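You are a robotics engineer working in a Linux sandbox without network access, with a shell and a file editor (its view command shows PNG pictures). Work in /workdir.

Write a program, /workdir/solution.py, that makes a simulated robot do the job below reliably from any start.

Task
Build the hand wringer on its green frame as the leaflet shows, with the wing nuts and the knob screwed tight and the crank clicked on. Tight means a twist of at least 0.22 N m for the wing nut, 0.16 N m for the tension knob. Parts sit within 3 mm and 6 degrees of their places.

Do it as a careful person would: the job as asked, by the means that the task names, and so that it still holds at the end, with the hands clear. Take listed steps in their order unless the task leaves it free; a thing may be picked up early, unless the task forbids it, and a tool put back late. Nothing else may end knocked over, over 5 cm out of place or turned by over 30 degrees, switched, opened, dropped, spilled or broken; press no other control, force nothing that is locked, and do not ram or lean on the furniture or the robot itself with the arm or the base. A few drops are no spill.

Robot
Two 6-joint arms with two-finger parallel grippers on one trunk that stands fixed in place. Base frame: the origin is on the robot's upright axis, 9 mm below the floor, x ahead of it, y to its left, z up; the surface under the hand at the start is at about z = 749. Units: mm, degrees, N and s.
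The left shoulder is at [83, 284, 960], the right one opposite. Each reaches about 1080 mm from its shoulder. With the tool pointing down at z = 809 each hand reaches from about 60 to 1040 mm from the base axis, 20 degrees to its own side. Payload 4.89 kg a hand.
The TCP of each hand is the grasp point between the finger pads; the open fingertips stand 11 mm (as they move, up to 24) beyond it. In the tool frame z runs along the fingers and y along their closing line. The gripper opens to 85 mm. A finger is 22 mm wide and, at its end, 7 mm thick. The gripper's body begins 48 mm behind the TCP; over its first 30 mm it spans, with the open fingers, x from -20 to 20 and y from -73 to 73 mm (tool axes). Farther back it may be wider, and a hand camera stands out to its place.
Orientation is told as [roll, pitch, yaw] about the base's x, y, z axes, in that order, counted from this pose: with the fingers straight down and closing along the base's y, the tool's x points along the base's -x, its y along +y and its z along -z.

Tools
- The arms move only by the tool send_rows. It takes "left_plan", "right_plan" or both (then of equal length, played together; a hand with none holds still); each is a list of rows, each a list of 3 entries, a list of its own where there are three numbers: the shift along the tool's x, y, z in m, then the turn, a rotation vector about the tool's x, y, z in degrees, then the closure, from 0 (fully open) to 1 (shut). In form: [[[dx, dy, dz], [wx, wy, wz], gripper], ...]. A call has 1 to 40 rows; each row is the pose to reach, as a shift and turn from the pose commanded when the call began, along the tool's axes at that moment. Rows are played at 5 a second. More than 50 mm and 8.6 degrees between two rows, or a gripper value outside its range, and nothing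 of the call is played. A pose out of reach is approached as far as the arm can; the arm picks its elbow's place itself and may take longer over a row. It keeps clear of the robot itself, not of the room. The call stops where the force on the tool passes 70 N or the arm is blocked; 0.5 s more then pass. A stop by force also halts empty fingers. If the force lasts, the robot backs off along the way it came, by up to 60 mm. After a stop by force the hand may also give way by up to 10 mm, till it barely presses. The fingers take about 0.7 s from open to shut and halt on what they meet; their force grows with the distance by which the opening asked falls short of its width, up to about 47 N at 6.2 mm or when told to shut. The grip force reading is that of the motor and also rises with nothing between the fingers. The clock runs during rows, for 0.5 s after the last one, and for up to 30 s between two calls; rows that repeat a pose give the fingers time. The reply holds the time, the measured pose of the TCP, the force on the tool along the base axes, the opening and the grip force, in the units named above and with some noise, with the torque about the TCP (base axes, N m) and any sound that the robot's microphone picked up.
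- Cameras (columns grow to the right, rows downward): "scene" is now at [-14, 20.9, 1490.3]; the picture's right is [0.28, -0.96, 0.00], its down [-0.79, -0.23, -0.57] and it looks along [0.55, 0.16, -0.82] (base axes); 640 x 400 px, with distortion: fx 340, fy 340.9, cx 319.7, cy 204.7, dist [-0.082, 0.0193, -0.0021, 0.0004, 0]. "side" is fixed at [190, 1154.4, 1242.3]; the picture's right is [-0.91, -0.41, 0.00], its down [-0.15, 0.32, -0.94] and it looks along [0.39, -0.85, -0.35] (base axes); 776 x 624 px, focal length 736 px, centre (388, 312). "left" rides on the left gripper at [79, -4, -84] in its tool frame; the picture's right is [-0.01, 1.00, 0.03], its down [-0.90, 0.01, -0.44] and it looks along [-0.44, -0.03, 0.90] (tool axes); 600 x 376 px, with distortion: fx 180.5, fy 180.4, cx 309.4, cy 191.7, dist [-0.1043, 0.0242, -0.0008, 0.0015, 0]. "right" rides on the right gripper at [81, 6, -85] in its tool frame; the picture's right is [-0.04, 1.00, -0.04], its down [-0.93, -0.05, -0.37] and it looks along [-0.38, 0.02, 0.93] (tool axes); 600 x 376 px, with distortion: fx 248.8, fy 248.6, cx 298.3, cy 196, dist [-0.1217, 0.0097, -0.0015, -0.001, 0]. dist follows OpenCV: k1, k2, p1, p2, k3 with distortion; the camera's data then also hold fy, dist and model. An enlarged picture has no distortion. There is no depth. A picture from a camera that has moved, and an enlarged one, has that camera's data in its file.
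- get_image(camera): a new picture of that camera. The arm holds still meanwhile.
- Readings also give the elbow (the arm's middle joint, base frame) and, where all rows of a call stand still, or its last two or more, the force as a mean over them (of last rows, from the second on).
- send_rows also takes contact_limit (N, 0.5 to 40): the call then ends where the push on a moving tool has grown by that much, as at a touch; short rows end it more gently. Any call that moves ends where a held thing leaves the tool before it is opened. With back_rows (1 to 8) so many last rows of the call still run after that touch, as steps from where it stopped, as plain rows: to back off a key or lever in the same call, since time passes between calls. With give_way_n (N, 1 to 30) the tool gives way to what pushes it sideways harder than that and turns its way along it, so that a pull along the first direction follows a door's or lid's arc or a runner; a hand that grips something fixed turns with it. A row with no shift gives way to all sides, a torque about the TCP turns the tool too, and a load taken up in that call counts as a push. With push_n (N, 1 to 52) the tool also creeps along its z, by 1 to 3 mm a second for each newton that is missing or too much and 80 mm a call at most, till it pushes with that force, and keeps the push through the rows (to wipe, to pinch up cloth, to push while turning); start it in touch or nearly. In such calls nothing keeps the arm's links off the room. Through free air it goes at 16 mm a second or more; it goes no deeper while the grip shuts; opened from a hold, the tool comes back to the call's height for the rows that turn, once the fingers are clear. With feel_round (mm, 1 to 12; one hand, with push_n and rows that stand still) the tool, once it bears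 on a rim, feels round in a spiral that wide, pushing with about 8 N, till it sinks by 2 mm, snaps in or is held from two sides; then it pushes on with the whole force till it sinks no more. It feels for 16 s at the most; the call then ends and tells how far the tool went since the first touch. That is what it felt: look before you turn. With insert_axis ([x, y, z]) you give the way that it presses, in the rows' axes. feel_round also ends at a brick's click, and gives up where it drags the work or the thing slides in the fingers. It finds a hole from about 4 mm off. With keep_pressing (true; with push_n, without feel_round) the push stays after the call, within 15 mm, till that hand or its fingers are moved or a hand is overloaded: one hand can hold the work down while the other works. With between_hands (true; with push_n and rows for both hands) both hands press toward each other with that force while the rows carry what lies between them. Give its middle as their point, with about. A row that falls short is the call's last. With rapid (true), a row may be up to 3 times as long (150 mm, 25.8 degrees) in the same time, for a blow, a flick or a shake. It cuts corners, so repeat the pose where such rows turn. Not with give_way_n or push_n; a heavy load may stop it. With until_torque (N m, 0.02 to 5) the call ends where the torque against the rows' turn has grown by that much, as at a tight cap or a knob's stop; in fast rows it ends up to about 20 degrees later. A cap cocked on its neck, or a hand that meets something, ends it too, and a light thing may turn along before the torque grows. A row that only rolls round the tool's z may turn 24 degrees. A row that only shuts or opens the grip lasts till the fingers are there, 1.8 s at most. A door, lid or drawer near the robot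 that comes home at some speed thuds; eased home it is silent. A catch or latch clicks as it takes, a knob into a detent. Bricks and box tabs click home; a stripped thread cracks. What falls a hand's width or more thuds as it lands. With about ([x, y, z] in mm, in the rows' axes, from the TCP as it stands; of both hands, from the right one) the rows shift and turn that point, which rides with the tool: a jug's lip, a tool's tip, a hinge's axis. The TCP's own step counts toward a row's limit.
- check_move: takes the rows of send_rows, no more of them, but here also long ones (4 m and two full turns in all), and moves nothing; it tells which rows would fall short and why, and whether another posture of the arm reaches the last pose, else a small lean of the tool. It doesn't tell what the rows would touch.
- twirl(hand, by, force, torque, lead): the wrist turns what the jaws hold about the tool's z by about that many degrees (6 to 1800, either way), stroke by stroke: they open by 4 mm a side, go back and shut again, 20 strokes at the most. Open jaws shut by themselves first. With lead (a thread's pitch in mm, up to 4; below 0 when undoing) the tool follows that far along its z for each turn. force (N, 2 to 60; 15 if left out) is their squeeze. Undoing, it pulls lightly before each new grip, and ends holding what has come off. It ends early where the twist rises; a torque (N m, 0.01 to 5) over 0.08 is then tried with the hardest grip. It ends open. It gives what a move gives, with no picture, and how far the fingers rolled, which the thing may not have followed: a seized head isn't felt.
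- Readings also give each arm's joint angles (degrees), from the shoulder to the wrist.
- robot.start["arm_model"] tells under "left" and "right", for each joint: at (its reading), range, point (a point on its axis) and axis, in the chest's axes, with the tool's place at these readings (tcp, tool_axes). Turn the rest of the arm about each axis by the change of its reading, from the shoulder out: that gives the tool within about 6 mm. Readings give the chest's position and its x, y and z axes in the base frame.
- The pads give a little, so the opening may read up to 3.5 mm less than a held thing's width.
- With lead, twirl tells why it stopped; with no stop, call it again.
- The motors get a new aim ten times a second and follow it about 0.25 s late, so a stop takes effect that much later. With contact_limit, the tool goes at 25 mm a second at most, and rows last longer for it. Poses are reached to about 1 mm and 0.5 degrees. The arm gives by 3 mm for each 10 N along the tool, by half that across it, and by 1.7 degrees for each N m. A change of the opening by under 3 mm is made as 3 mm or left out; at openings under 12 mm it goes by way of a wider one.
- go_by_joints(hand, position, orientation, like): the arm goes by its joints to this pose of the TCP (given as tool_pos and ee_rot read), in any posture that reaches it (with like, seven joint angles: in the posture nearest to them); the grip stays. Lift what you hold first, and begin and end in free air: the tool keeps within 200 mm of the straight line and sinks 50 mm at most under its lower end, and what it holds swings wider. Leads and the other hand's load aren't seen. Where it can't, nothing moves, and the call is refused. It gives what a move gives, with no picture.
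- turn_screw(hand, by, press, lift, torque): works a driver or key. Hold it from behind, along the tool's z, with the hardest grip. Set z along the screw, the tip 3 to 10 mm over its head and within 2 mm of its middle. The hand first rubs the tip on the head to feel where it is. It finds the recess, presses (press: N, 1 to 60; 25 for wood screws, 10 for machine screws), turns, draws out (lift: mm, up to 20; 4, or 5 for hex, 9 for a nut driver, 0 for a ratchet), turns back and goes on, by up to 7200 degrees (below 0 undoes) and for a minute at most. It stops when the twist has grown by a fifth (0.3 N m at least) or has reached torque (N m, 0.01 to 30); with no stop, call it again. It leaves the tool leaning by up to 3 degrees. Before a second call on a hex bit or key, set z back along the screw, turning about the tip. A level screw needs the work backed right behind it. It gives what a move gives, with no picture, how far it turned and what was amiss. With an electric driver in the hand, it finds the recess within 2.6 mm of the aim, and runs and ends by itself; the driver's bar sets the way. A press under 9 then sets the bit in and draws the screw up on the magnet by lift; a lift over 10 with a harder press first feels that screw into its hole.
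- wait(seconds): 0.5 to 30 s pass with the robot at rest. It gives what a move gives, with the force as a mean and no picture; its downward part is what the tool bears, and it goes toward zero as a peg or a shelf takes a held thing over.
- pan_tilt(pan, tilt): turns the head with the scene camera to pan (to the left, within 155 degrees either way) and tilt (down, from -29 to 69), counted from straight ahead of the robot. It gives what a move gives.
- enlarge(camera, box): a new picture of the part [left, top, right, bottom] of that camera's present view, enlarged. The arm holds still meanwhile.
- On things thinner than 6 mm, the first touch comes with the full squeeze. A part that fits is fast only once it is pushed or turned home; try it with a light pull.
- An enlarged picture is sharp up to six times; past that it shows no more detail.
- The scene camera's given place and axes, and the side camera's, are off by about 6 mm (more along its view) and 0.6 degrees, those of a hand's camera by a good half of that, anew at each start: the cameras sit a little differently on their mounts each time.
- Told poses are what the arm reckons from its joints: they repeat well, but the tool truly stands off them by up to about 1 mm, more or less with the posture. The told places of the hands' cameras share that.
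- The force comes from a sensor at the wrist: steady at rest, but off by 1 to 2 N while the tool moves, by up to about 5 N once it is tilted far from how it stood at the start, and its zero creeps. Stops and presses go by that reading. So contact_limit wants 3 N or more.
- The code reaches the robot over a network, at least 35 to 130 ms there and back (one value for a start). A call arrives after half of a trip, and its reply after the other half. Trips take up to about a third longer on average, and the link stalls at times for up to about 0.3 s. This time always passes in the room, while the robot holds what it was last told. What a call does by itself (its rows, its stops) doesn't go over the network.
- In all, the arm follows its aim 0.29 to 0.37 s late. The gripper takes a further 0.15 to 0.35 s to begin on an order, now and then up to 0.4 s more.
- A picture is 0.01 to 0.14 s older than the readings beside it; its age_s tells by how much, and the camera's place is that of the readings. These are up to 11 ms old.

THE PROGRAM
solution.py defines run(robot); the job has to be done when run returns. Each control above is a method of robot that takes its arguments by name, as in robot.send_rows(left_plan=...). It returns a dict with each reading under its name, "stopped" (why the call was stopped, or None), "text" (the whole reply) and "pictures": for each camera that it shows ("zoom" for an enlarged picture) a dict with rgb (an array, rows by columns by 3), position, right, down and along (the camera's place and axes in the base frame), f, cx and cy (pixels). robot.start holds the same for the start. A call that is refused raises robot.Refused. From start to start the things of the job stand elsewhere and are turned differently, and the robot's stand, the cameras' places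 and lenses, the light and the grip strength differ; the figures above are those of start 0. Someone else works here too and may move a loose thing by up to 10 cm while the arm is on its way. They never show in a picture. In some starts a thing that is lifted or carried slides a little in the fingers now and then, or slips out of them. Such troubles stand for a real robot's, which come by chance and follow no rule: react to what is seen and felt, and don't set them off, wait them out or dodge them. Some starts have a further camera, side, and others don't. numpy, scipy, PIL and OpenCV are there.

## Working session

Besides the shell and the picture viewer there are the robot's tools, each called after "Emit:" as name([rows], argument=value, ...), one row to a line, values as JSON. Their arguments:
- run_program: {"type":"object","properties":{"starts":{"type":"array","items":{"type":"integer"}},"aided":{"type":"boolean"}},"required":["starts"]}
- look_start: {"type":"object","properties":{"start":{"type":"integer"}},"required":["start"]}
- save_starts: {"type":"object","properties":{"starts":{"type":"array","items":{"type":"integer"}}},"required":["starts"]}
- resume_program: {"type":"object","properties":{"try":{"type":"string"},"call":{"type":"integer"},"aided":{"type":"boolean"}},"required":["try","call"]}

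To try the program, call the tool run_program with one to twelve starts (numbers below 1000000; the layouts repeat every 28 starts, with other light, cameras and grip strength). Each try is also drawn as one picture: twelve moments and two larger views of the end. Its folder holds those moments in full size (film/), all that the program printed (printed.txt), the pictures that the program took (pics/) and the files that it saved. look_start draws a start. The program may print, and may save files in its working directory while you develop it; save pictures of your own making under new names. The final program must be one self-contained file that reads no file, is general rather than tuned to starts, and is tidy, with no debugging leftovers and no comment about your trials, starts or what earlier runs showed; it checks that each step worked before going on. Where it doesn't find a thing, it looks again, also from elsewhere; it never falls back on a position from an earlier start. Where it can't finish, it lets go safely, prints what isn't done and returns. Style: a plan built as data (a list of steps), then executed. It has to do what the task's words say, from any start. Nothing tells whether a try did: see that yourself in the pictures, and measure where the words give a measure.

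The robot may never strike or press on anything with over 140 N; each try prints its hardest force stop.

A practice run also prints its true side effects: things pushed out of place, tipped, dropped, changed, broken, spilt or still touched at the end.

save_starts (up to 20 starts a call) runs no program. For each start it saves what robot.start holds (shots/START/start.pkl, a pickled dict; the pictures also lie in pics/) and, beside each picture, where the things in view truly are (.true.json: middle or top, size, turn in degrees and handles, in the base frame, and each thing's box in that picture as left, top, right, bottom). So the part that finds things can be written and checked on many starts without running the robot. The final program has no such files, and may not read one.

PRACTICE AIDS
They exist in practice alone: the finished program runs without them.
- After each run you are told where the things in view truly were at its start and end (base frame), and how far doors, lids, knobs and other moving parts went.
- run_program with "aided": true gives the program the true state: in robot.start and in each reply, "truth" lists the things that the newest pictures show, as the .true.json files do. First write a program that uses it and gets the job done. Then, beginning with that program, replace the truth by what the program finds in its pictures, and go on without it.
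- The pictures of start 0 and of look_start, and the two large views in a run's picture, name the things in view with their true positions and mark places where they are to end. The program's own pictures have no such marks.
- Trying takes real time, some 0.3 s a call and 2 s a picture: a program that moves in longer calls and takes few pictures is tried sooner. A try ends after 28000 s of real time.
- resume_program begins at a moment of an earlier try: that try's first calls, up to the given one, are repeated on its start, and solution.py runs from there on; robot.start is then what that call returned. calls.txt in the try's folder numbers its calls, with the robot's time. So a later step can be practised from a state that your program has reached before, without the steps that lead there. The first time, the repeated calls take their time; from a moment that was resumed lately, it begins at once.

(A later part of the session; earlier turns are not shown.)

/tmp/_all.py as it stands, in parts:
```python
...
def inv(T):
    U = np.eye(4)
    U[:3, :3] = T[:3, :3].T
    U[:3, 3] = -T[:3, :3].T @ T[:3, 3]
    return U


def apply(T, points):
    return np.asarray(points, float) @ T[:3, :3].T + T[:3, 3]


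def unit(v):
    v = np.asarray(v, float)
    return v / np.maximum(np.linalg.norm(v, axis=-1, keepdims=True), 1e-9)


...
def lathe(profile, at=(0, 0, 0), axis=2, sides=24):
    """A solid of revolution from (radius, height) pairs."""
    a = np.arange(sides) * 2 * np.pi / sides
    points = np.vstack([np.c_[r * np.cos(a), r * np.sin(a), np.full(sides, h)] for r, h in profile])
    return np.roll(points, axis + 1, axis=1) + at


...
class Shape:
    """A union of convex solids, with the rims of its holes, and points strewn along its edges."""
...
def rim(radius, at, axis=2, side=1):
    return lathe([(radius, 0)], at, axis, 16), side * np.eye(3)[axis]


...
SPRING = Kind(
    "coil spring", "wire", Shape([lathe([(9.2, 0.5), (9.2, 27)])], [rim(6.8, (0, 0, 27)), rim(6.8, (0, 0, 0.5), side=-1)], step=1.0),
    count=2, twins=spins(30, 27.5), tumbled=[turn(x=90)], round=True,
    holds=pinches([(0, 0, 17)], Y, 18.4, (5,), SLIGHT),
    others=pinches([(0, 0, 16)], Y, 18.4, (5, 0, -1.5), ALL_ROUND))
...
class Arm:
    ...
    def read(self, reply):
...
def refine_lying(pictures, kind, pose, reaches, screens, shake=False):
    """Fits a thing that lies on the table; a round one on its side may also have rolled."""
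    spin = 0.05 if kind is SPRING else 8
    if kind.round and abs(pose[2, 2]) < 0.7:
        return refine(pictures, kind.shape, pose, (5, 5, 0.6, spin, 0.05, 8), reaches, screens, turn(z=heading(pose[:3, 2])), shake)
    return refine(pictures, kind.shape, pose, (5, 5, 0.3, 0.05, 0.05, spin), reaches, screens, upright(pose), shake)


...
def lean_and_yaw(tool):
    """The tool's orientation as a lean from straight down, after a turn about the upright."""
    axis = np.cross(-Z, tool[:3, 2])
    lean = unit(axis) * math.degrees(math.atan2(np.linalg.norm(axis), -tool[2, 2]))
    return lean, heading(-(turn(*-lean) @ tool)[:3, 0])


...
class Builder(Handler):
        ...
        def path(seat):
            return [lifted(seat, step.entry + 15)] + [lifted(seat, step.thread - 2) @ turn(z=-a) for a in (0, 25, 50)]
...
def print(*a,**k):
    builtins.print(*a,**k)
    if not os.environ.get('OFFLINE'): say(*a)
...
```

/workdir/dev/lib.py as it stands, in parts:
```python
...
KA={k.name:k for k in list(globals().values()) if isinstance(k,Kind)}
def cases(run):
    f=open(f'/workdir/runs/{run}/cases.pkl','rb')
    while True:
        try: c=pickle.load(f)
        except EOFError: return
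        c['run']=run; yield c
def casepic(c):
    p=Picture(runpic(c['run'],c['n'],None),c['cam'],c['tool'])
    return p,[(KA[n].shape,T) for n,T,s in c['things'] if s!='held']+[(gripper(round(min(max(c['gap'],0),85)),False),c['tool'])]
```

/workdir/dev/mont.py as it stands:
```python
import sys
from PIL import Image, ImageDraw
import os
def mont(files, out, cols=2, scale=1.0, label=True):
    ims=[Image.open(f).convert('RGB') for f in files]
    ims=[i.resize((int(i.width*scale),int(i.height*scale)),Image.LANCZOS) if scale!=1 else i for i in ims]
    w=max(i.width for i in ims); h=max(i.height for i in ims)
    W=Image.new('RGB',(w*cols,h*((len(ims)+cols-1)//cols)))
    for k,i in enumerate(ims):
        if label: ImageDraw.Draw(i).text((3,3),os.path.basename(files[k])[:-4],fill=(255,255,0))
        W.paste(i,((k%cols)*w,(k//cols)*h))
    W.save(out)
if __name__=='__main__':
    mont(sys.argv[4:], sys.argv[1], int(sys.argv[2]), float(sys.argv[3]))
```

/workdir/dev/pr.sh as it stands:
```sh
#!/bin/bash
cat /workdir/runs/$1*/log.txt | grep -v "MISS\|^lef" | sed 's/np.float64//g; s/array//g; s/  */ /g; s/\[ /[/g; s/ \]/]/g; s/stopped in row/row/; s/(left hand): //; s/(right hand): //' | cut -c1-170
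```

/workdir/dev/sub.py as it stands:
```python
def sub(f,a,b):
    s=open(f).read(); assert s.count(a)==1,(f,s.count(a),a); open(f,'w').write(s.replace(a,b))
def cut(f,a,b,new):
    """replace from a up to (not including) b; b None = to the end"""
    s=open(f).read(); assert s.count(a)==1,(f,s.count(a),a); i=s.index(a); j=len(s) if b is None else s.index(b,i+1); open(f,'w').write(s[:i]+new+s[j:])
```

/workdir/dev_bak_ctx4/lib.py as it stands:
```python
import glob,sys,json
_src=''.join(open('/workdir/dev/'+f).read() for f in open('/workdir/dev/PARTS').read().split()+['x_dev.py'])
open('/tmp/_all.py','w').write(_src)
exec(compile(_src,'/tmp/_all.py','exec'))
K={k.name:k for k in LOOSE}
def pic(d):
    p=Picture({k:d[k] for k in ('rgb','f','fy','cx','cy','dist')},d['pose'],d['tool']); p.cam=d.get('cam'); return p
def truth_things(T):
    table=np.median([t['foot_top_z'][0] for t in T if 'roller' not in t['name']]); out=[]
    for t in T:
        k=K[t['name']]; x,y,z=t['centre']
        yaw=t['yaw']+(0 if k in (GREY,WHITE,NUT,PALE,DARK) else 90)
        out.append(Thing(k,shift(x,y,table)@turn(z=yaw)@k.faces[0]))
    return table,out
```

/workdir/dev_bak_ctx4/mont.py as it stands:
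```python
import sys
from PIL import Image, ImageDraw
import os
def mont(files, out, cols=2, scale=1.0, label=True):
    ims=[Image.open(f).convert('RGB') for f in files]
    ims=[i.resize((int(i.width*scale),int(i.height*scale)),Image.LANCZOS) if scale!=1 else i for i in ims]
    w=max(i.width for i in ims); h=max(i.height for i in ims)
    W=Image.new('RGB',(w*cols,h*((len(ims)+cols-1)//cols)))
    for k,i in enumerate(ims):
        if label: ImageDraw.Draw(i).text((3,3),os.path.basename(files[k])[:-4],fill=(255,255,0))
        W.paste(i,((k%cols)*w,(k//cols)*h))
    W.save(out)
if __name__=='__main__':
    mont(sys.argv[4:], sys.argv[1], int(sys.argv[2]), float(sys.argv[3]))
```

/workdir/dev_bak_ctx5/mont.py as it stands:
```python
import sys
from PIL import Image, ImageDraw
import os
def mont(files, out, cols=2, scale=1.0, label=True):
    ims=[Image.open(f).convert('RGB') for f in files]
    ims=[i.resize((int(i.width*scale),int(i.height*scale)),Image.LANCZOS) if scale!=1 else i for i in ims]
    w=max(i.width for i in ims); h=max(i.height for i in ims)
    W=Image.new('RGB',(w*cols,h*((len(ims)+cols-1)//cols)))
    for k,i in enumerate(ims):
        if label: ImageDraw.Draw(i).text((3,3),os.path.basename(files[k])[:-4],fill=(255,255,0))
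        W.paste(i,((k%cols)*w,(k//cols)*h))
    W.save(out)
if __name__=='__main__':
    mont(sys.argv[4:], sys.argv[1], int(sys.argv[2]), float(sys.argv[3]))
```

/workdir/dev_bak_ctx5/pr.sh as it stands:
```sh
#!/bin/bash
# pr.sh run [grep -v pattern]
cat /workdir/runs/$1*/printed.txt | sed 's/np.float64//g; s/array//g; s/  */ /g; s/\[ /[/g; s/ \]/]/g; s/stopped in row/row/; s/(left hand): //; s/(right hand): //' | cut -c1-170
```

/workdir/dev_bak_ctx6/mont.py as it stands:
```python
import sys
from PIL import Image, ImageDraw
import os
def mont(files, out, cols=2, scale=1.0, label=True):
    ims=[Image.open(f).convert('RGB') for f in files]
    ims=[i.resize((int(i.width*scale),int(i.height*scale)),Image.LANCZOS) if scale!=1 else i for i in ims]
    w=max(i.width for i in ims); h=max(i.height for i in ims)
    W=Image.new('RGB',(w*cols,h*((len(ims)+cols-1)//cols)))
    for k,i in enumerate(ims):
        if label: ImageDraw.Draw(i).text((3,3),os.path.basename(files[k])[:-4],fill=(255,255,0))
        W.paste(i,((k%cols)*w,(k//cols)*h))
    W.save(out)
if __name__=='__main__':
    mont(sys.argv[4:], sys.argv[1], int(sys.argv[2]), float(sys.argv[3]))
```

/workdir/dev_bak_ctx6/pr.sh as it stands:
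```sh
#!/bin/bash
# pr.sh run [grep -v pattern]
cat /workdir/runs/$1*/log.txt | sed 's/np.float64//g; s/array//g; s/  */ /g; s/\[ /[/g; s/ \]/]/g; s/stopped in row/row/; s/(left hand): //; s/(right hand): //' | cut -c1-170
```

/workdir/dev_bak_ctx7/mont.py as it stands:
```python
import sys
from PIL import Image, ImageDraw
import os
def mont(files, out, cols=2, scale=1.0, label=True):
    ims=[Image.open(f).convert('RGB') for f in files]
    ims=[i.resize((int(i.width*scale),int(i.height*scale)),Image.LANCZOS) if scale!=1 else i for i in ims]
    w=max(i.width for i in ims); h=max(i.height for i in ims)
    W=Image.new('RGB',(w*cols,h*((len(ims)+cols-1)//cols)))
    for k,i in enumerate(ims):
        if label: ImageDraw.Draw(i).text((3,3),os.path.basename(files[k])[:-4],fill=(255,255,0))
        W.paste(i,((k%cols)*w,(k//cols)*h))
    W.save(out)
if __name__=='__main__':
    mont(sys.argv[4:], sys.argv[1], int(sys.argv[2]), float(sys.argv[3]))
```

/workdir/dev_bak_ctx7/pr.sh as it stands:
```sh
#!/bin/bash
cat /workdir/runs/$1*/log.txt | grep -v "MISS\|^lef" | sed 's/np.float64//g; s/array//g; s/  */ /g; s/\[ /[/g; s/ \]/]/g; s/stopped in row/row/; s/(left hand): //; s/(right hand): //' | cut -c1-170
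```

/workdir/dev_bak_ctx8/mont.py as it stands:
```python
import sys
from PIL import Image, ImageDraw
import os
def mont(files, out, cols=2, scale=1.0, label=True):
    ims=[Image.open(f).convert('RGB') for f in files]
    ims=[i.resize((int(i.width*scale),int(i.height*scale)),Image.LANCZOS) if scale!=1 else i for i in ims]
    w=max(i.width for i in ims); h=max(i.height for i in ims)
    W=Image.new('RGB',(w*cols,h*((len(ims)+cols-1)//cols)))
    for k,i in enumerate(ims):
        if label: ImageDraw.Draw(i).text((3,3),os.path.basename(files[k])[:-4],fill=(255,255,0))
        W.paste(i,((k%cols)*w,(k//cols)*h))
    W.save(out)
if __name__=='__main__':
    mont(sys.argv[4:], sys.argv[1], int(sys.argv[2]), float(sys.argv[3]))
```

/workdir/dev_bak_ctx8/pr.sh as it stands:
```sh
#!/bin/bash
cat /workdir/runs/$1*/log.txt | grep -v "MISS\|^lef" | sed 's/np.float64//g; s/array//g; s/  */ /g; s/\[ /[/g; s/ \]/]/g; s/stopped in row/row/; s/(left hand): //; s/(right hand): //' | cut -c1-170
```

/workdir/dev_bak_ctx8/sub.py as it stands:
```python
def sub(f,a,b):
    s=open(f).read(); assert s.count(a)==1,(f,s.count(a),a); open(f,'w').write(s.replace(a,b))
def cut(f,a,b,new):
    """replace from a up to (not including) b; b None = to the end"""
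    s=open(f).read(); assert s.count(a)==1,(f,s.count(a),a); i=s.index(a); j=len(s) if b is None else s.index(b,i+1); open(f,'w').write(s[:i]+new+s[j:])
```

View /tmp/a.jpg

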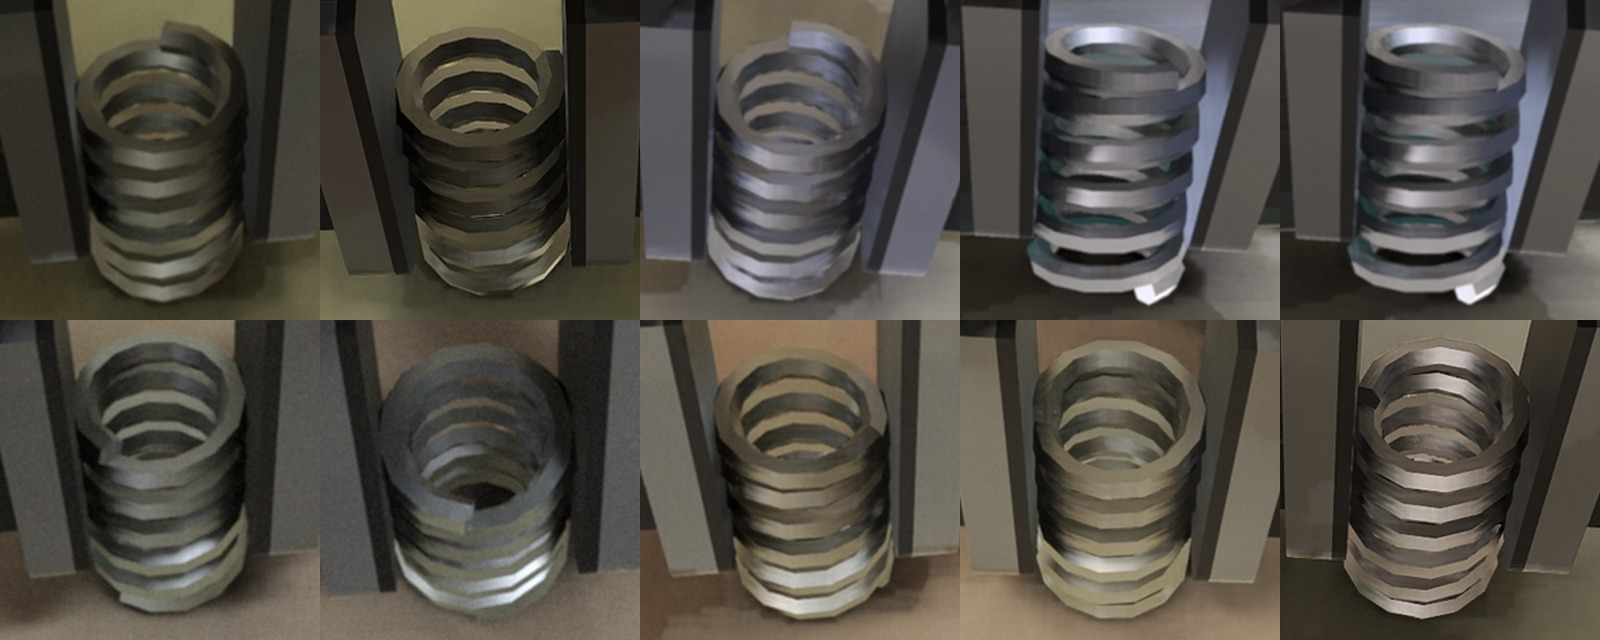

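```bash
cd /workdir/dev; cat > /tmp/s2.py <<'E'
exec(open('lib.py').read())
CS=[]
for R in sorted(glob.glob('../runs/034_*')+glob.glob('../runs/031_*')+glob.glob('../runs/030_*')):
    run=R.split('/')[-1]
    if not os.path.exists(R+'/cases.pkl') or run[-3:] in('210','213'): continue
    E=[];mine=[]
    for c in cases(run):
        if c['what']!='locate' or 'roller' in c['kind'] or 'nut' in c['kind']: continue
        T=c['truth']; T=T.get('things') if isinstance(T,dict) else T
        k=apply(c['after'],KA[c['kind']].shape.corners); k=(k.min(0)+k.max(0))/2; d=min([np.array(t['centre'])-k for t in T if t['name']==c['kind']] or [np.ones(3)*99],key=np.linalg.norm)
        if np.linalg.norm(d)>15: continue
        if c['kind']=='coil spring': mine.append((c,*casepic(c),k+d))
        else: E.append(d)
    CS+=[(c,p,s,t-np.median(E,0)) for c,p,s,t in mine[:8]]
def hel(n=14):
    P=[]
    for z0,sg in((1.3,1),(26.7,-1)):
        for i in range(n+1):
            a=sg*i*2*np.pi/n
            for r,dz in((9.3,0),(8.65,-1.1)): P.append((r*np.cos(a),r*np.sin(a),z0+sg*(2.8*i/n+dz)))
    return np.array(P)
V={'old':SPRING.shape,
 'cham':Shape([lathe([(8.4,1.3),(9.2,2.6),(9.2,25.4),(8.4,26.7)])],[rim(6.8,(0,0,25.6))],step=1.0),
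 'short':Shape([lathe([(9.2,2),(9.2,26)])],[rim(6.8,(0,0,26))],step=1.0),
 'short2':Shape([lathe([(9.2,1.5),(9.2,26.3)])],[rim(6.8,(0,0,25.8))],step=1.0),
 'short3':Shape([lathe([(9.2,2),(9.2,26)])],step=1.0)}
for n,S in V.items():
    SPRING.shape=S; e={True:[],False:[]}; sup=[]
    for c,p,s,t in CS:
        g=c['gap']<22; pose,su=refine_lying([p],SPRING,c['before'],(3,2,1,.6) if g else (10,7,4,3,2,1,.6),s[-1:],True); k=apply(pose,S.centre)
        e[g].append((t-k)[:2]@unit((k-c['cam'][:3,3])[:2])); sup.append(su)
    print(n,*[(len(v),np.mean(v).round(2).item(),np.std(v).round(2).item(),np.abs(v).max().round(1).item()) for v in e.values()],np.mean(sup),np.min(sup))
E
python3 /tmp/s2.py
```

```text
old (32, -0.85, 0.83, 2.8) (36, -0.19, 0.89, 3.0) 0.7205506263305494 0.19892231842034977
cham (32, -0.12, 1.25, 2.8) (36, 0.07, 1.18, 2.6) 0.71628192619107 0.28275125072181756
short (32, -0.23, 1.04, 3.5) (36, -0.24, 0.92, 2.7) 0.7266062081054228 0.2986492367300319
short2 (32, -0.47, 0.96, 3.0) (36, -0.04, 0.87, 2.4) 0.7270064999248962 0.28881171882899126
short3 (32, -0.39, 0.96, 2.8) (36, -0.4, 0.94, 2.8) 0.7446632650650112 0.297799230894049
```

```bash
cd /workdir/dev; PYTHONPATH=. python3 -c "
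from sub import *
sub('p5b_survey.py','return support > 0.6 and score > 0.35 and support + score > 1.2','return support + 2 * score > 1.5')"; ./pr.sh 034_start213 | cut -c1-150 | awk '/DONE pressure/{c++} c>=1' | grep -v "best pose\| guide\| let go\|sightings\| locate" > /tmp/l.txt; wc -l /tmp/l.txt; head -24 /tmp/l.txt; echo ...; awk '/DONE top/{c++} c>=1' /tmp/l.txt | grep -v " more" | head -60
```

```text
275 /tmp/l.txt
DONE pressure bar 863 2151.1 1967 240
 grip False 64.3 64 [0.37 -0.02 -0.45 -0.11 0.1 -0.05] [-1.9 -1.2 0.9]
 SLIP 870 row 3 the held thing left the tool; 53.1 64.3 [496.4 277.1 885.4] [-3.44 1.34 98.95]
Fitting the gear guard: the gear guard slipped from the fingers.
 inspect gear guard 0.72 0.76 [504.53 176.89 749.26] [-0. -1. 0.] TRUE[0.5 1.1 1.7]
relay top bridge left 28 13.0 1.0 [433.2 -88.18 734.3] [0. 0. 1.]
 grip False 28.0 28 [0.62 0.67 -0.25 -0. 0.03 0.06] [-1.9 -0.9 0.7]
 in hand [0.76, 0.76, 0.57, 0.76, 0.76, 0.76] 0.85 [0.45 0.64 0.27 -0.38 -0.2 -0.08 -0.35] TRUE[2. 0.7 3.5]
 in hand [0.75, 0.65, 0.76, 0.75, 0.75, 0.76] 0.84 [0.11 -0.18 -0.26 -0.2 0.02 0.08 -0.06] TRUE[1.8 1.5 2.4]
 set down [-0.4 -0.06 -0.63 -0.03 0.12 -0.13] [-2.3 -0.8 -1.4]
Fitting the gear guard: there is no room to take the gear guard.
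 inspect gear guard 0.73 0.74 [503.97 177.15 749.45] [-0. -1. 0.] TRUE[1. 0.9 1.6]
draw out gear guard right 74.45 10.98 0
 inspect gear guard 0.67 0.79 [399.57 181.9 748.45] [0. -1. 0.] TRUE[1.4 0.1 2.5]
relay gear guard right 64 13.0 4.5 [413.2 131.82 734.3] [0. 0. 1.]
 grip False 64.0 64 [-0.29 0.56 -0.29 -0.02 0.07 0.16] [3.1 1.4 3.]
 in hand [0.98, 0.85, 0.98, 0.98, 0.89, 0.98] 1.0 [0.34 -0.19 0.05 0.47 0.11 0.11 -0.07] TRUE[1.1 -2.4 1.4]
 in hand [0.99, 0.85, 0.94, 0.94, 0.89, 0.99] 1.0 [0.04 -0.05 -0.02 0.17 0.01 0.13 -0.01] TRUE[0.8 -2.4 1.2]
 set down [0.62 0.21 0.66 0.27 -0.12 0.01] [3.4 1.8 -0.4]
 grip False 64.0 64 [-0.29 0.44 0.32 -0.13 -0.04 0.08] [-2.2 -1. 0.8]
== gear guard left 0.0 release at 0.0
 in hand [0.65, 0.64, 0.63, 0.8, 0.8, 0.8] 0.96 [0. 0.08 6.14 -0.54 0.57 -0.32 0.28] TRUE[-0.8 0.6 3.7]
 in hand [0.81, 0.81, 0.81, 0.81, 0.81, 0.81] 0.95 [0.02 0.05 0.04 -0.02 -0.11 -0.12 -0.02] TRUE[-0.8 0.6 3.3]
 feed True [-0.88 0.46 11.96 0.22 0.22 0.09] [-2.4 -1. 0.9] [0.17 -0.36 0.] None
...
DONE top bridge 1261 2789.6 2648 305
 grip False 40.0 39.8 [0.17 -0.73 -0.04 0.07 -0.1 0.09] [2.9 -0.5 3.1]
== wing nut right 3.53 (([28.49, 44.69, -0.]), -32.516807882277945)
 in hand [0.72, 0.72, 0.72, 0.72, 0.71, 0.72] 0.85 [-0.49 -0.16 0.26 -0.16 1.31 -0.08 0.03] TRUE[2.3 -0.6 0.9]
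 feed True [1.02 0.3 8.23 -0.1 0.2 -0.42] [5. -0.7 -1.] [-0.04 0.58 0.44] None
 turned [-0.69 -0.06 8.24 -0.3 0.59 -50.96] [9. 4.2 0.9] [0.17 0.29 0.51]
 seen 0.9 [1.35 -1.83 4.63 0.02 0.02 8.89] TRUE[0.6 1.2 4.4]
 turn 0 [2.09 -1.53 4.23] F [4. -0.3 3.] T 0.05 gap 40.0 -135.6
 seen 0.9 [0.75 -2.34 4.72 -0. 0.03 129.85] TRUE[1.2 1.7 3.3]
 seen 0.9 [0.76 -2.35 2.67 0.01 0.03 128.23] TRUE[1.2 1.7 2.4]
 seen 0.92 [0.86 -2.46 0.19 0. 0.02 127.38] TRUE[1.1 1.8 2.9]
 turn 11 [1.32 -1.85 -0.07] F [-2.6 -0.6 1.7] T -0.05 gap 40.0 -17.8
 seen 0.97 [0.66 -1.24 0.09 0. -0.02 55.91] TRUE[1.2 0.6 2.]
DONE wing nut 1350 2978.0 2827 310
draw out wing nut left 22.58 4.26 0
 inspect wing nut 0.71 0.66 [775.27 164.01 742.84] [-0.34 0.94 -0.] TRUE[-2.2 -1.5 1.1]
 grip False 38.7 39.8 [-0.14 -0.48 -0.7 -0.06 -0.12 0.21] [-3.9 -2.7 6.3]
== wing nut left 4.53 (([-11.49, -51.74, 0.]), -12.51680788227793)
 HEARD 1378 thud
 SLIP 1378 row 25 the held thing left the tool; 16.0 38.7 [591.1 19. 1001.2] [-183.7 -143.58 258.52]
Fitting the wing nut: the wing nut slipped from the fingers.
 seen 0.21 [-0.26 -0.88 -3.59 -0. -0. 48.59] TRUE[-40.6 212.2 5.6]
 seen 0.22 [-0.28 0.44 1.89 -0. -0. 10.88] TRUE[-40.6 210.9 0.2]
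 inspect wing nut 0.5 0.25 [498.58 -270.45 740.61] [-0.13 0.95 0.27] TRUE[235.6 363.5 3.8]
 inspect wing nut 0.31 0.25 [658.29 392.08 738.38] [0.25 -0.55 0.8] TRUE[-87.5 -164.7 218.4]
 inspect wing nut 0.45 0.31 [672.02 -289.3 736.09] [-0.12 0.99 -0.1] TRUE[65.7 384.2 6.4]
 inspect wing nut 0.72 0.73 [733.82 89.63 741.53] [-0.02 0.82 -0.57] TRUE[-2.1 -0.7 -1.3]
relay wing nut left 39.8 13.0 8.87 [433.2 302.47 743.3] [0. 1. 0.]
 grip False 40.0 39.8 [-0.27 0.5 0.27 0.09 -0.02 0.12] [-2.5 -1.1 1.]
 in hand [0.83, 0.83, 0.83, 0.83, 0.83, 0.83] 0.97 [-0.67 0.19 0.84 -0.53 -2.44 1.22 0.13] TRUE[0.2 1.4 3.1]
 set down [0.06 -1.15 0.02 -0.29 -0.08 -0.92] [-2.8 -1.9 1.8]
relay wing nut left 39.8 13.0 8.87 [433.2 302.47 743.3] [0. 1. 0.]
Fitting the wing nut: row 1 the force on the tool passed its limit at 91 N (the readings are from after the stop); the commanded pose is now the measu
relay wing nut left 39.8 13.0 6.0 [433.2 298.08 739.59] [0. 0.59 0.81]
Fitting the wing nut: the wing nut is not where it was.
 inspect wing nut 0.68 0.67 [435.36 310.15 744.67] [0. 0. 1.] TRUE[0.6 0.8 2.3]
 grip False 40.0 39.8 [-0.15 -0. -0.26 0. -0.1 -0.] [-2.7 -0.7 1.9]
== wing nut left 0.0 (([0., -0., 0.]), 7.4831921177220595)
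 in hand [0.77, 0.77, 0.76, 0.77, 0.77, 0.77] 0.96 [-0.56 0.1 1.79 0.62 -0.42 -0.76 0.42] TRUE[0.8 0.7 3.8]
 feed True [-0.33 -0.12 14.25 0.04 0.09 -0.2] [-2.8 -1.4 1.7] [0.19 -0.36 -0.01] None
 in hand [0.8, 0.8, 0.8, 0.8, 0.8, 0.8] 0.98 [-0.05 0.2 -0.1 0.61 0.42 0.39 -0.] TRUE[0.7 0.1 3.8]
 feed True [1.39 0.23 14.55 0.11 -0.03 -0.59] [-2.3 -1.4 0.8] [0.19 -0.34 0.] None
 in hand [0.79, 0.79, 0.79, 0.79, 0.79, 0.79] 0.98 [-0.04 -0.02 0.07 0. -0.04 -0.11 0.03] TRUE[0.5 1.1 3.2]
 feed True [-1.33 -0.16 14.39 -0.34 -0.03 0.02] [-3. -1.3 1.7] [0.21 -0.43 0.] None
 in hand [0.8, 0.8, 0.8, 0.8, 0.8, 0.8] 0.97 [0.02 0.02 -0.04 0.06 -0.03 0.05 -0.01] TRUE[1. 0.3 3.9]
 feed True [0.27 1.54 14.32 0.19 -0.09 -0.53] [-2.9 -1.1 2.] [0.17 -0.37 0.01] None
 in hand [0.8, 0.8, 0.8, 0.8, 0.8, 0.8] 0.97 [-0.01 0.02 -0.02 0.05 0.24 0.14 0.01] TRUE[0.9 0.5 3.6]
 feed True [1.03 -1.9 12.84 -0.16 -0.14 -0.77] [-2.3 -1.5 1.] [0.14 -0.32 0.] None
 in hand [0.79, 0.8, 0.8, 0.79, 0.79, 0.8] 0.97 [-0.04 -0.04 0.1 -0.06 -0.17 -0.09 0.04] TRUE[1.2 -0.1 3.9]
 feed True [2.1 1.52 14.14 -0.09 -0.08 -0.68] [-2.4 -0.9 1.2] [0.13 -0.37 0.02] None
 in hand [0.79, 0.79, 0.79, 0.79, 0.79, 0.79] 0.96 [0.01 0.05 -0.07 0.18 0.24 0.11 -0.02] TRUE[1.1 0.6 3.7]
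 feed True [-0.11 2.22 14.51 0.17 -0.16 -0.78] [-3. -1. 2.] [0.18 -0.34 -0.01] None
 in hand [0.8, 0.8, 0.8, 0.8, 0.8, 0.8] 0.97 [0.03 -0. -0.05 0.01 0.01 -0. -0.02] TRUE[0.4 0.1 3.6]
 feed True [-1.9 0.71 14.76 -0.15 0.02 -0.38] [-2.4 -1.3 1.6] [0.2 -0.38 0.] None
 in hand [0.8, 0.8, 0.8, 0.8, 0.8, 0.8] 0.98 [-0.03 -0.05 0.03 -0.2 0. -0.16 0.02] TRUE[1.3 0.5 3.6]
 feed True [-1.81 -1.22 14.63 -0.04 0.12 -0.72] [-2.5 -1.2 2.4] [0.2 -0.32 -0.02] None
 in hand [0.8, 0.8, 0.8, 0.8, 0.8, 0.8] 0.97 [-0.06 0.01 0.04 0.02 0.06 -0.05 0.04] TRUE[0.6 0.8 3.7]
 feed False [1.58 -2.48 5.88 0.1 -0.5 -0.17] [-2.1 -4. 7.8] [0.04 -0.35 0.03] None
 turned [1.55 -1.99 5.68 0.06 -0.6 -50.37] [-7.1 -4.8 4.3] [0.04 -0.14 0.04]
 seen 0.94 [-1.15 -2.99 6.64 -0. -0. 50.96] TRUE[0.4 1.3 2.4]
```

```bash
cd /workdir/dev; R=../runs/034_start213; grep -n -B12 -A3 "91 N" $R/log.txt | cut -c1-260; ls $R | grep -v "^d[0-9]\|state_" ; ls $R/d14[0-4]*; sed -n 1400,1425p $R/calls.txt; awk '/DONE top/{c++} c>=1' /tmp/l.txt | grep -v " more" | sed -n 61,85p
```

```text
518-  best pose [(173, np.float64(0.39), [-0.1, 1.0, 0.0]), (184, np.float64(0.44), [-0.0, 1.0, 0.0]), (336, np.float64(0.72), [-0.0, 0.8, -0.6]), (343, np.float64(0.72), [-0.0, 0.8, -0.6]), (345, np.float64(0.74), [0.0, 0.8, -0.5])]
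519- inspect wing nut 0.72 0.73 [733.82  89.63 741.53] [-0.02  0.82 -0.57] TRUE[-2.1 -0.7 -1.3]
520-relay wing nut left 39.8 13.0 8.87 [433.2  302.47 743.3 ] [0. 1. 0.]
521- locate wing nut left 0.96 [ 0.69 -0.17  0.02 -0.03  0.7   1.86]
522- grip False 40.0 39.8 [-0.27  0.5   0.27  0.09 -0.02  0.12] [-2.5 -1.1  1. ]
523- locate wing nut left 0.81 [ 0.02 -0.19 -0.9   0.02  2.23 -1.96]
524- in hand [0.83, 0.83, 0.83, 0.83, 0.83, 0.83] 0.97 [-0.67  0.19  0.84 -0.53 -2.44  1.22  0.13] TRUE[0.2 1.4 3.1]
525- set down [ 0.06 -1.15  0.02 -0.29 -0.08 -0.92] [-2.8 -1.9  1.8]
526- let go 52.8 [-2.6 -2.   1.7] None
527- locate wing nut left 0.95 [  3.03  -1.05  -0.37  -0.    -0.02 -19.53]
528-relay wing nut left 39.8 13.0 8.87 [433.2  302.47 743.3 ] [0. 1. 0.]
529- locate wing nut left 0.85 [-0.72  0.33  1.1   0.18 -0.5  -0.51]
530:Fitting the wing nut: stopped in row 1 (left hand): the force on the tool passed its limit at 91 N (the readings are from after the stop); the commanded pose is now the measured one.
531-relay wing nut left 39.8 13.0 6.0 [433.2  298.08 739.59] [0.   0.59 0.81]
532- locate wing nut left 0.21 [ -6.34  -0.61  -0.69  -9.98  27.35 -38.06]
533-Fitting the wing nut: the wing nut is not where it was.
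calls.txt
cases.pkl
film
film.png
inspect.pkl
log.txt
pics
printed.txt
solution.py
sweep.pkl
../runs/034_start213/d1402_inspect_wing_nut.jpg
../runs/034_start213/d1409_inspect_wing_nut.jpg
../runs/034_start213/d141_held_dark_bearing_block.jpg
../runs/034_start213/d1430_inspect_wing_nut.jpg
../runs/034_start213/d1432_locate_wing_nut.jpg
../runs/034_start213/d1436_locate_wing_nut.jpg
../runs/034_start213/d1439_held_wing_nut.jpg
../runs/034_start213/d1445_locate_wing_nut.jpg
../runs/034_start213/d1448_locate_wing_nut.jpg
1400 3109.9 s send_rows
1401 3114.4 s send_rows
1402 3114.4 s enlarge
1403 3122.2 s send_rows
1404 3122.3 s enlarge
1405 3127.7 s send_rows
1406 3129.4 s send_rows
1407 3129.5 s enlarge
1408 3134.1 s send_rows
1409 3134.2 s enlarge
1410 3144.1 s send_rows
1411 3147.9 s send_rows
1412 3148.0 s enlarge
1413 3150.5 s send_rows
1414 3150.6 s enlarge
1415 3155.1 s send_rows
1416 3159.8 s send_rows
1417 3159.9 s enlarge
1418 3162.6 s send_rows
1419 3162.7 s enlarge
1420 3166.2 s send_rows
1421 3166.3 s enlarge
1422 3168.8 s send_rows
1423 3168.9 s enlarge
1424 3176.6 s send_rows
1425 3176.7 s enlarge
 turn 0 [-1. -2.48 6.13] F [-4.2 1.4 2.] T 0.02 gap 40.0 -134.7
 seen 0.99 [-1.58 -2.71 3.86 -0.03 -0.02 110.96] TRUE[0.8 1. 3.2]
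 seen 0.99 [-1.66 -2.54 1.46 -0.02 -0.02 110.37] TRUE[0.9 0.8 3.6]
 seen 0.33 [0.09 -0.62 5.5 0.01 0. 147.6] TRUE[-1. -1. -3.5]
Fitting the wing nut: the wing nut does not show in its place.
 seen 0.31 [0.13 -1.06 -4.56 -0. -0.03 117.29] TRUE[-1. -0.6 6.6]
 seen 0.84 [-0.15 -2.28 2.31 0.06 0.01 109.68] TRUE[-0.6 0.7 -0.3]
 seen 0.3 [0.83 -0.46 5.03 0.01 -0. 132.48] TRUE[-1.7 -1.1 -3.]
Fitting the wing nut: the wing nut does not show in its place.
 seen 0.34 [-0.05 -0.62 -8.59 0. -0.02 116.86] TRUE[-0.8 -1. 10.6]
 seen 0.83 [-0.19 -2.42 2.38 0.06 0. 109.65] TRUE[-0.6 0.8 -0.3]
 seen 0.34 [0.32 -0.05 -0.95 -0.01 -0.01 119.49] TRUE[-1.2 -1.6 3.]
Fitting the wing nut: the wing nut does not show in its place.
 seen 0.35 [0.24 -0.85 -5.6 -0. -0.04 116.84] TRUE[-1.1 -0.8 7.6]
 seen 0.85 [-0.12 -2.3 2.27 0.05 0.01 109.7] TRUE[-0.7 0.7 -0.2]
 seen 0.33 [0.78 -0.4 4.77 0.01 -0.01 132.21] TRUE[-1.7 -1.2 -2.7]
Fitting the wing nut: the wing nut does not show in its place.
SKIPPED wing nut
DONE wing nut 1607 3537.2 3323 356
 inspect wing nut 0.48 0.31 [671.95 -288.98 736.73] [-0.06 0.99 -0.14] TRUE[-59.9 305.3 219.5]
 inspect wing nut 0.21 0.3 [503.98 -280.36 743.31] [-0.03 1. -0.] TRUE[106.6 294.8 213.7]
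 inspect wing nut 0.3 0.26 [659.71 390.6 740.17] [0.34 -0.57 0.75] TRUE[-88.6 -162.8 215.9]
 inspect wing nut 0.26 0.3 [666.22 -317.77 743.44] [0.02 1. 0.01] TRUE[-53.6 327.3 213.6]
 grip False 38.7 38.9 [-0.23 0.32 0.24 0.08 -0.06 -0.13] [5.3 2.3 -1.7]
== tension knob right 2.47 (([36.12, -8.02, 0.]), 77.48319211772208)
```

```bash
cd /workdir/dev; R=../runs/034_start213; sed -n 1445,1456p $R/calls.txt; cat > /tmp/k.py <<'E'
exec(open('lib.py').read())
for c in cases('034_start213'):
    if 1440<c['n']<1460: print(c['n'],c['gap'],c['tool'][:3,3],lean_and_yaw(c['tool']),c['after'][:3,3],c['after'][2,:3],(inv(c['tool'])@c['after'])[:3,3])
E
python3 /tmp/k.py; python3 mont.py /tmp/a.jpg 3 0.7 $R/d1445* $R/d1448* $R/d145[0-9]_loc* $(ls $R/d15[5-9]?_gauge* | sed -n 3,5p)
```

```text
1445 3220.1 s enlarge
1446 3226.1 s send_rows
1447 3227.7 s send_rows
1448 3227.8 s enlarge
1449 3229.1 s send_rows
1450 3231.7 s send_rows
1451 3233.3 s send_rows
1452 3234.8 s send_rows
1453 3236.2 s send_rows
1454 3237.5 s send_rows
1455 3239.0 s send_rows
1456 3243.4 s send_rows
1445 52.8 [433.24 317.8  807.23] (array([-25.37,   0.9 ,   0.  ]), -91.55626184364684) [436.23 302.84 742.26] [-0.33  0.94  0.  ] [14.41  3.65 65.07]
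1448 52.8 [436.6  340.55 840.47] (array([-27.97,   0.36,   0.  ]), 89.79714803446676) [435.66 301.74 742.8 ] [-0.34  0.94  0.  ] [-11.52   0.34 104.47]
1457 52.8 [435.86 283.14 848.77] (array([-0.03, -0.19,  0.  ]), 89.62389323571205) [429.5  302.48 744.41] [-0.83  0.54 -0.16] [-19.35   6.83 104.33]
```

View /tmp/a.jpg

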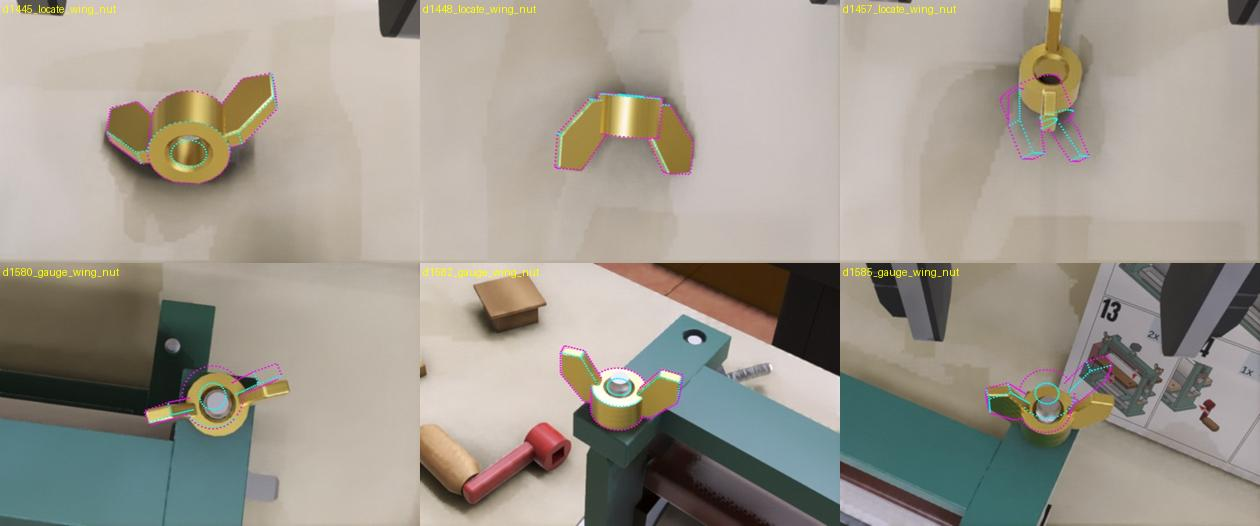

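```bash
cd /workdir/dev; grep -o "passed its limit at [0-9]* N" ../runs/03*/log.txt; for f in ../runs/03[24]*/log.txt; do echo $f $(grep -h " grip .* 39.8 " $f | sed 's/  */ /g; s/\[ /[/g; s/ \]/]/g' | awk '{print $3"/"$NF}' | tr -d ']'); done
```

```text
../runs/034_start213/log.txt:passed its limit at 91 N
../runs/032_start204/log.txt
../runs/034_start209/log.txt 40.0/7.7 40.0/4.6 40.0/0.8
../runs/034_start210/log.txt 0.0/9.8 40.2/4.7 0.0/11.
../runs/034_start211/log.txt 40.0/5. 40.0/6.5
../runs/034_start212/log.txt 40.2/5.6 3.9/6.2 40.2/0.3
../runs/034_start213/log.txt 40.0/3.1 38.7/6.3 40.0/1. 40.0/1.9
../runs/034_start214/log.txt 40.2/5.6 40.2/7.6 40.2/0.2
../runs/034_start215/log.txt 40.1/5.3 40.1/4.6
../runs/034_start216/log.txt 39.9/2.1 39.9/1.6 38.9/7.
```

```bash
cd /workdir/dev; ./pr.sh 034_start215 | cut -c1-150 | awk '/DONE pressure/{c++} c>=1' | grep -v "best pose\| guide\| let go\|sightings\| locate" | awk '/in hand/{if(n++%12>1) next} {print}' | head -42;  ./pr.sh 034_start213 | awk '/DONE pressure/{c++} /DONE gear/{c=0} c>=1' | grep "feed\|==\|Fitting" | awk '{printf "%s ", ($1=="feed") ? $5 : "\n"$0"\n"}'
```

```text
DONE pressure bar 255 619.4 659 83
 grip False 64.0 64 [0.13 -0.1 -0.44 0.01 0. 0.1] [0. -0.2 -0.4]
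== gear guard left 0.0 release at 0.0
 in hand [0.38, 0.38, 0.3, 0.31, 0.31, 0.43] 0.51 [0.2 0.01 -0.13 0.08 -0.22 0.47 -0.14] TRUE[0.7 -1.1 1.7]
 in hand [0.37, 0.35, 0.35, 0.34, 0.35, 0.45] 0.51 [0.06 -0.01 -0.05 0.02 -0.1 0.03 -0.04] TRUE[0.7 -1.2 2.]
 feed True [0.47 0.21 99.14 0.15 -0.14 -0.15] [0.2 0.2 0.5] [-0.06 -0.03 0.] None
 feed True [0.18 0.62 100.42 -0.37 -0.1 0.05] [0.2 0.3 -0.2] [-0.05 -0.03 -0.01] None
 feed True [0.1 -0.52 100.61 0.13 0.09 -0.03] [-0.1 0.3 -0.1] [-0.05 -0.01 -0.01] None
 feed True [-0.41 2.15 100.21 0.13 0.09 0.07] [0.4 0.4 -0.1] [-0.05 -0.03 0.] None
 feed True [-0.04 -1.45 100.21 0.13 -0.01 0.06] [0.4 0.4 -0.1] [-0.05 0. -0.01] None
 feed True [1.69 -0.6 100.22 -0.27 -0.2 0.04] [0.5 0.1 0.3] [-0.05 -0.02 0.] None
 feed True [-1.66 -0.07 100.21 0.13 -0.01 0.06] [0.4 0.5 -0.3] [-0.08 0.04 0.] None
 feed True [-0.12 -0.34 100.42 -0.27 -0.2 0.54] [0.4 -0.1 0.1] [0.02 0.05 0.] None
 feed True [-0.32 0.5 100.3 0.23 -0.11 -1.05] [-0.2 0.7 -0.5] [0.01 0.01 -0.02] None
 feed True [0.03 3.94 100.1 0.23 -0.11 -0.05] [0.3 0.3 0.1] [-0.04 0. 0.] None
Fitting the gear guard: the gear guard does not go in as it is held.
 in hand [0.32, 0.42, 0.32, 0.32, 0.34, 0.42] 0.51 [0.26 -0.14 0.04 1.75 -4.2 1.6 -0.13] TRUE[-1.1 0.6 2.4]
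 in hand [0.34, 0.31, 0.34, 0.31, 0.34, 0.42] 0.51 [0.02 0. -0.05 0.09 0.07 0.21 -0.01] TRUE[-0.6 0.4 1.6]
 set down [0.45 -0.47 0.18 -0.11 -0.08 -0.14] [0. 0.1 -0.4]
 grip False 64.0 64 [-0.29 0.23 -0.49 -0.01 -0.2 0.14] [0. 0.2 -0.2]
== gear guard left 0.0 release at 0.0
 feed True [0.64 0.9 99.16 0.28 -0.27 -0.1] [0.2 0.5 0.5] [-0.07 0. 0.] None
 feed True [-0.84 1.37 98.97 0.18 0.23 -0.1] [-0.3 0.2 0.2] [-0.03 -0.08 0.] None
 feed True [0.12 -1.27 99.7 -0.19 0.16 -0.18] [0.4 0.2 -0.3] [-0.01 0.03 0.] None
 feed True [-0.21 2.46 99.17 0.21 0.16 -0.18] [0.2 0.2 0.4] [-0.03 -0.01 0.] None
 feed True [0.26 -1.76 99.57 0.07 -0.11 0.02] [0. 0. 0.4] [-0.04 0.03 0.] None
 feed True [0.93 -0.39 99.73 -0.2 0.09 0.09] [0.3 0.2 0.2] [-0.01 0.05 -0.01] None
 feed True [-1.14 0.94 99.73 0.27 0.04 0.16] [0.4 0.2 0.] [-0.02 0.02 0.] None
 feed True [-0.51 -0.35 100.09 0.03 0.06 0.71] [-0.1 0.7 -0.4] [-0.08 -0.04 0.] None
 feed True [-0.68 -0.15 99.89 0.03 0.06 -0.79] [0.1 0.5 -0.2] [-0.05 0. 0.01] None
 in hand [0.4, 0.32, 0.4, 0.4, 0.4, 0.4] 0.44 [0.18 0. -0.14 -0.25 0.07 -0.28 -0.1] TRUE[1.9 1.7 1.4]
 feed True [0.26 3.67 99.91 -0.37 -0.03 0.1] [0.2 0.6 -0.1] [-0.05 0.01 0.] None
 in hand [0.4, 0.36, 0.39, 0.4, 0.39, 0.4] 0.44 [0.08 -0.03 -0.06 -0.19 -0.09 -0.24 -0.04] TRUE[1.6 2.2 1.5]
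Fitting the gear guard: the gear guard does not go in as it is held.
 set down [-0.35 0.49 0.24 0.11 0.03 -0.24] [0.1 0.1 0.]
 grip False 64.0 64 [-0.17 0.31 -0.43 -0.03 0.08 -0.39] [-0.1 0. -0.2]
== gear guard left 0.0 release at 0.0
 feed True [0.37 0.09 86.32 -0.07 -0.24 0.02] [0.2 0. 1.3] [-0.01 0.06 0.] None
 feed True [1.15 0.86 86.07 0.08 -0.1 -0.04] [0.4 -0.9 0.9] [-0.1 0.05 0.] None
 feed True [-0.18 -1.13 86.23 -0.05 -0.06 -0.12] [0.9 0.8 0.5] [0.03 0.03 0.] None
 feed True [0.49 1.26 86.27 -0.03 0.02 0.24] [0.8 -1.9 0.3] [-0.14 0.02 -0.05] None
 feed True [-0.17 -0.61 86.39 0.1 0.04 0.15] [0.4 1.1 0.5] [0.13 0. -0.02] None

Fitting the gear guard: the gear guard slipped from the fingers.
 
Fitting the gear guard: there is no room to take the gear guard.
 
== gear guard left 0.0 release at 0.0
 11.96 12.97 10.52 12.92 12.5 9.17 12.4 12.21 12.21 12.74 12.37 
Fitting the gear guard: the gear guard does not go in as it is held.
 
== gear guard left 0.0 release at 0.0
 12.27 10.68 12.1 12.82 9.54 12.14 12.29 12.26 9.85 12.68 12.28 
Fitting the gear guard: the gear guard does not go in as it is held.
 
== gear guard left 0.0 release at 0.0
 12.18 12.78 9.67 13.02 12.11 8.91 11.96 12.11 12.01 12.85 12.23 
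Fitting the gear guard: the gear guard does not go in as it is held.
 
== gear guard left 0.0 release at 0.0
 11.8 12.74 12.06 12.62 11.95 12.24 12.09 12.34 12.1 12.49 12.13 
Fitting the gear guard: the gear guard does not go in as it is held.
 
```

```bash
cd /workdir/dev; R=../runs/034_start215; grep "locate gear\|gear guard:" $R/log.txt | cut -c1-120; python3 mont.py /tmp/a.jpg 4 0.6 $(ls $R/d*locate_gear* | sed -n '1,3p;8,9p') $(ls $R/d*held_gear* | sed -n '1p;4p') $(ls $R/d*seated_gear*|head -1); grep -h "locate gear" ../runs/03[014]*/log.txt | awk '{printf "%s ",$5}'
```

```text
 locate gear guard left 0.55 [-0.2   0.35 -0.59  0.    0.01 -1.83]
 locate gear guard left 0.51 [ 0.06  0.35 -0.36  0.02 -0.05  0.22]
Fitting the gear guard: the gear guard does not go in as it is held.
 locate gear guard left 0.6 [ 0.26 -0.28 -0.19 -0.03  0.02 -0.18]
 locate gear guard left 0.51 [-0.41 -0.07 -0.05  0.02 -0.04  0.15]
Fitting the gear guard: the gear guard does not go in as it is held.
 locate gear guard left 0.6 [-0.47  0.75 -0.09 -0.03  0.02 -0.27]
 locate gear guard left 0.51 [-0.3  -0.11  0.25  0.02 -0.04  0.54]
Fitting the gear guard: the gear guard does not go in as it is held.
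 locate gear guard left 0.62 [-0.48 -0.12 -0.16 -0.03  0.03  0.16]
 locate gear guard left 0.49 [ 0.11  0.    0.15  0.02 -0.04  0.17]
Fitting the gear guard: the fingers did not close on the gear guard.
 locate gear guard left 0.92 [ 0.25 -0.76 -0.98  0.04 -0.01  0.77]
 locate gear guard left 0.94 [0.33 0.3  0.09 0.02 0.03 0.23]
0.95 0.95 0.84 0.87 0.85 0.92 0.86 0.77 0.98 0.9 0.98 0.94 0.79 0.79 0.61 0.49 0.97 0.97 0.9 0.91 0.98 0.99 0.98 0.77 0.95 0.97 0.92 0.95 0.92 0.9 0.93 0.9 0.83 0.77 0.95 0.93 1.0 1.0 0.97 0.96 0.87 0.91 0.83 0.79 0.99 1.0 0.93 0.92 0.96 0.97 1.0 0.96 0.84 0.78 0.86 0.92 0.96 0.99 0.85 0.97 0.98 0.96 0.98 0.98 0.93 0.98 0.95 0.85 0.9 0.55 0.51 0.6 0.51 0.6 0.51 0.62 0.49 0.92 0.94 0.99 1.0 
```

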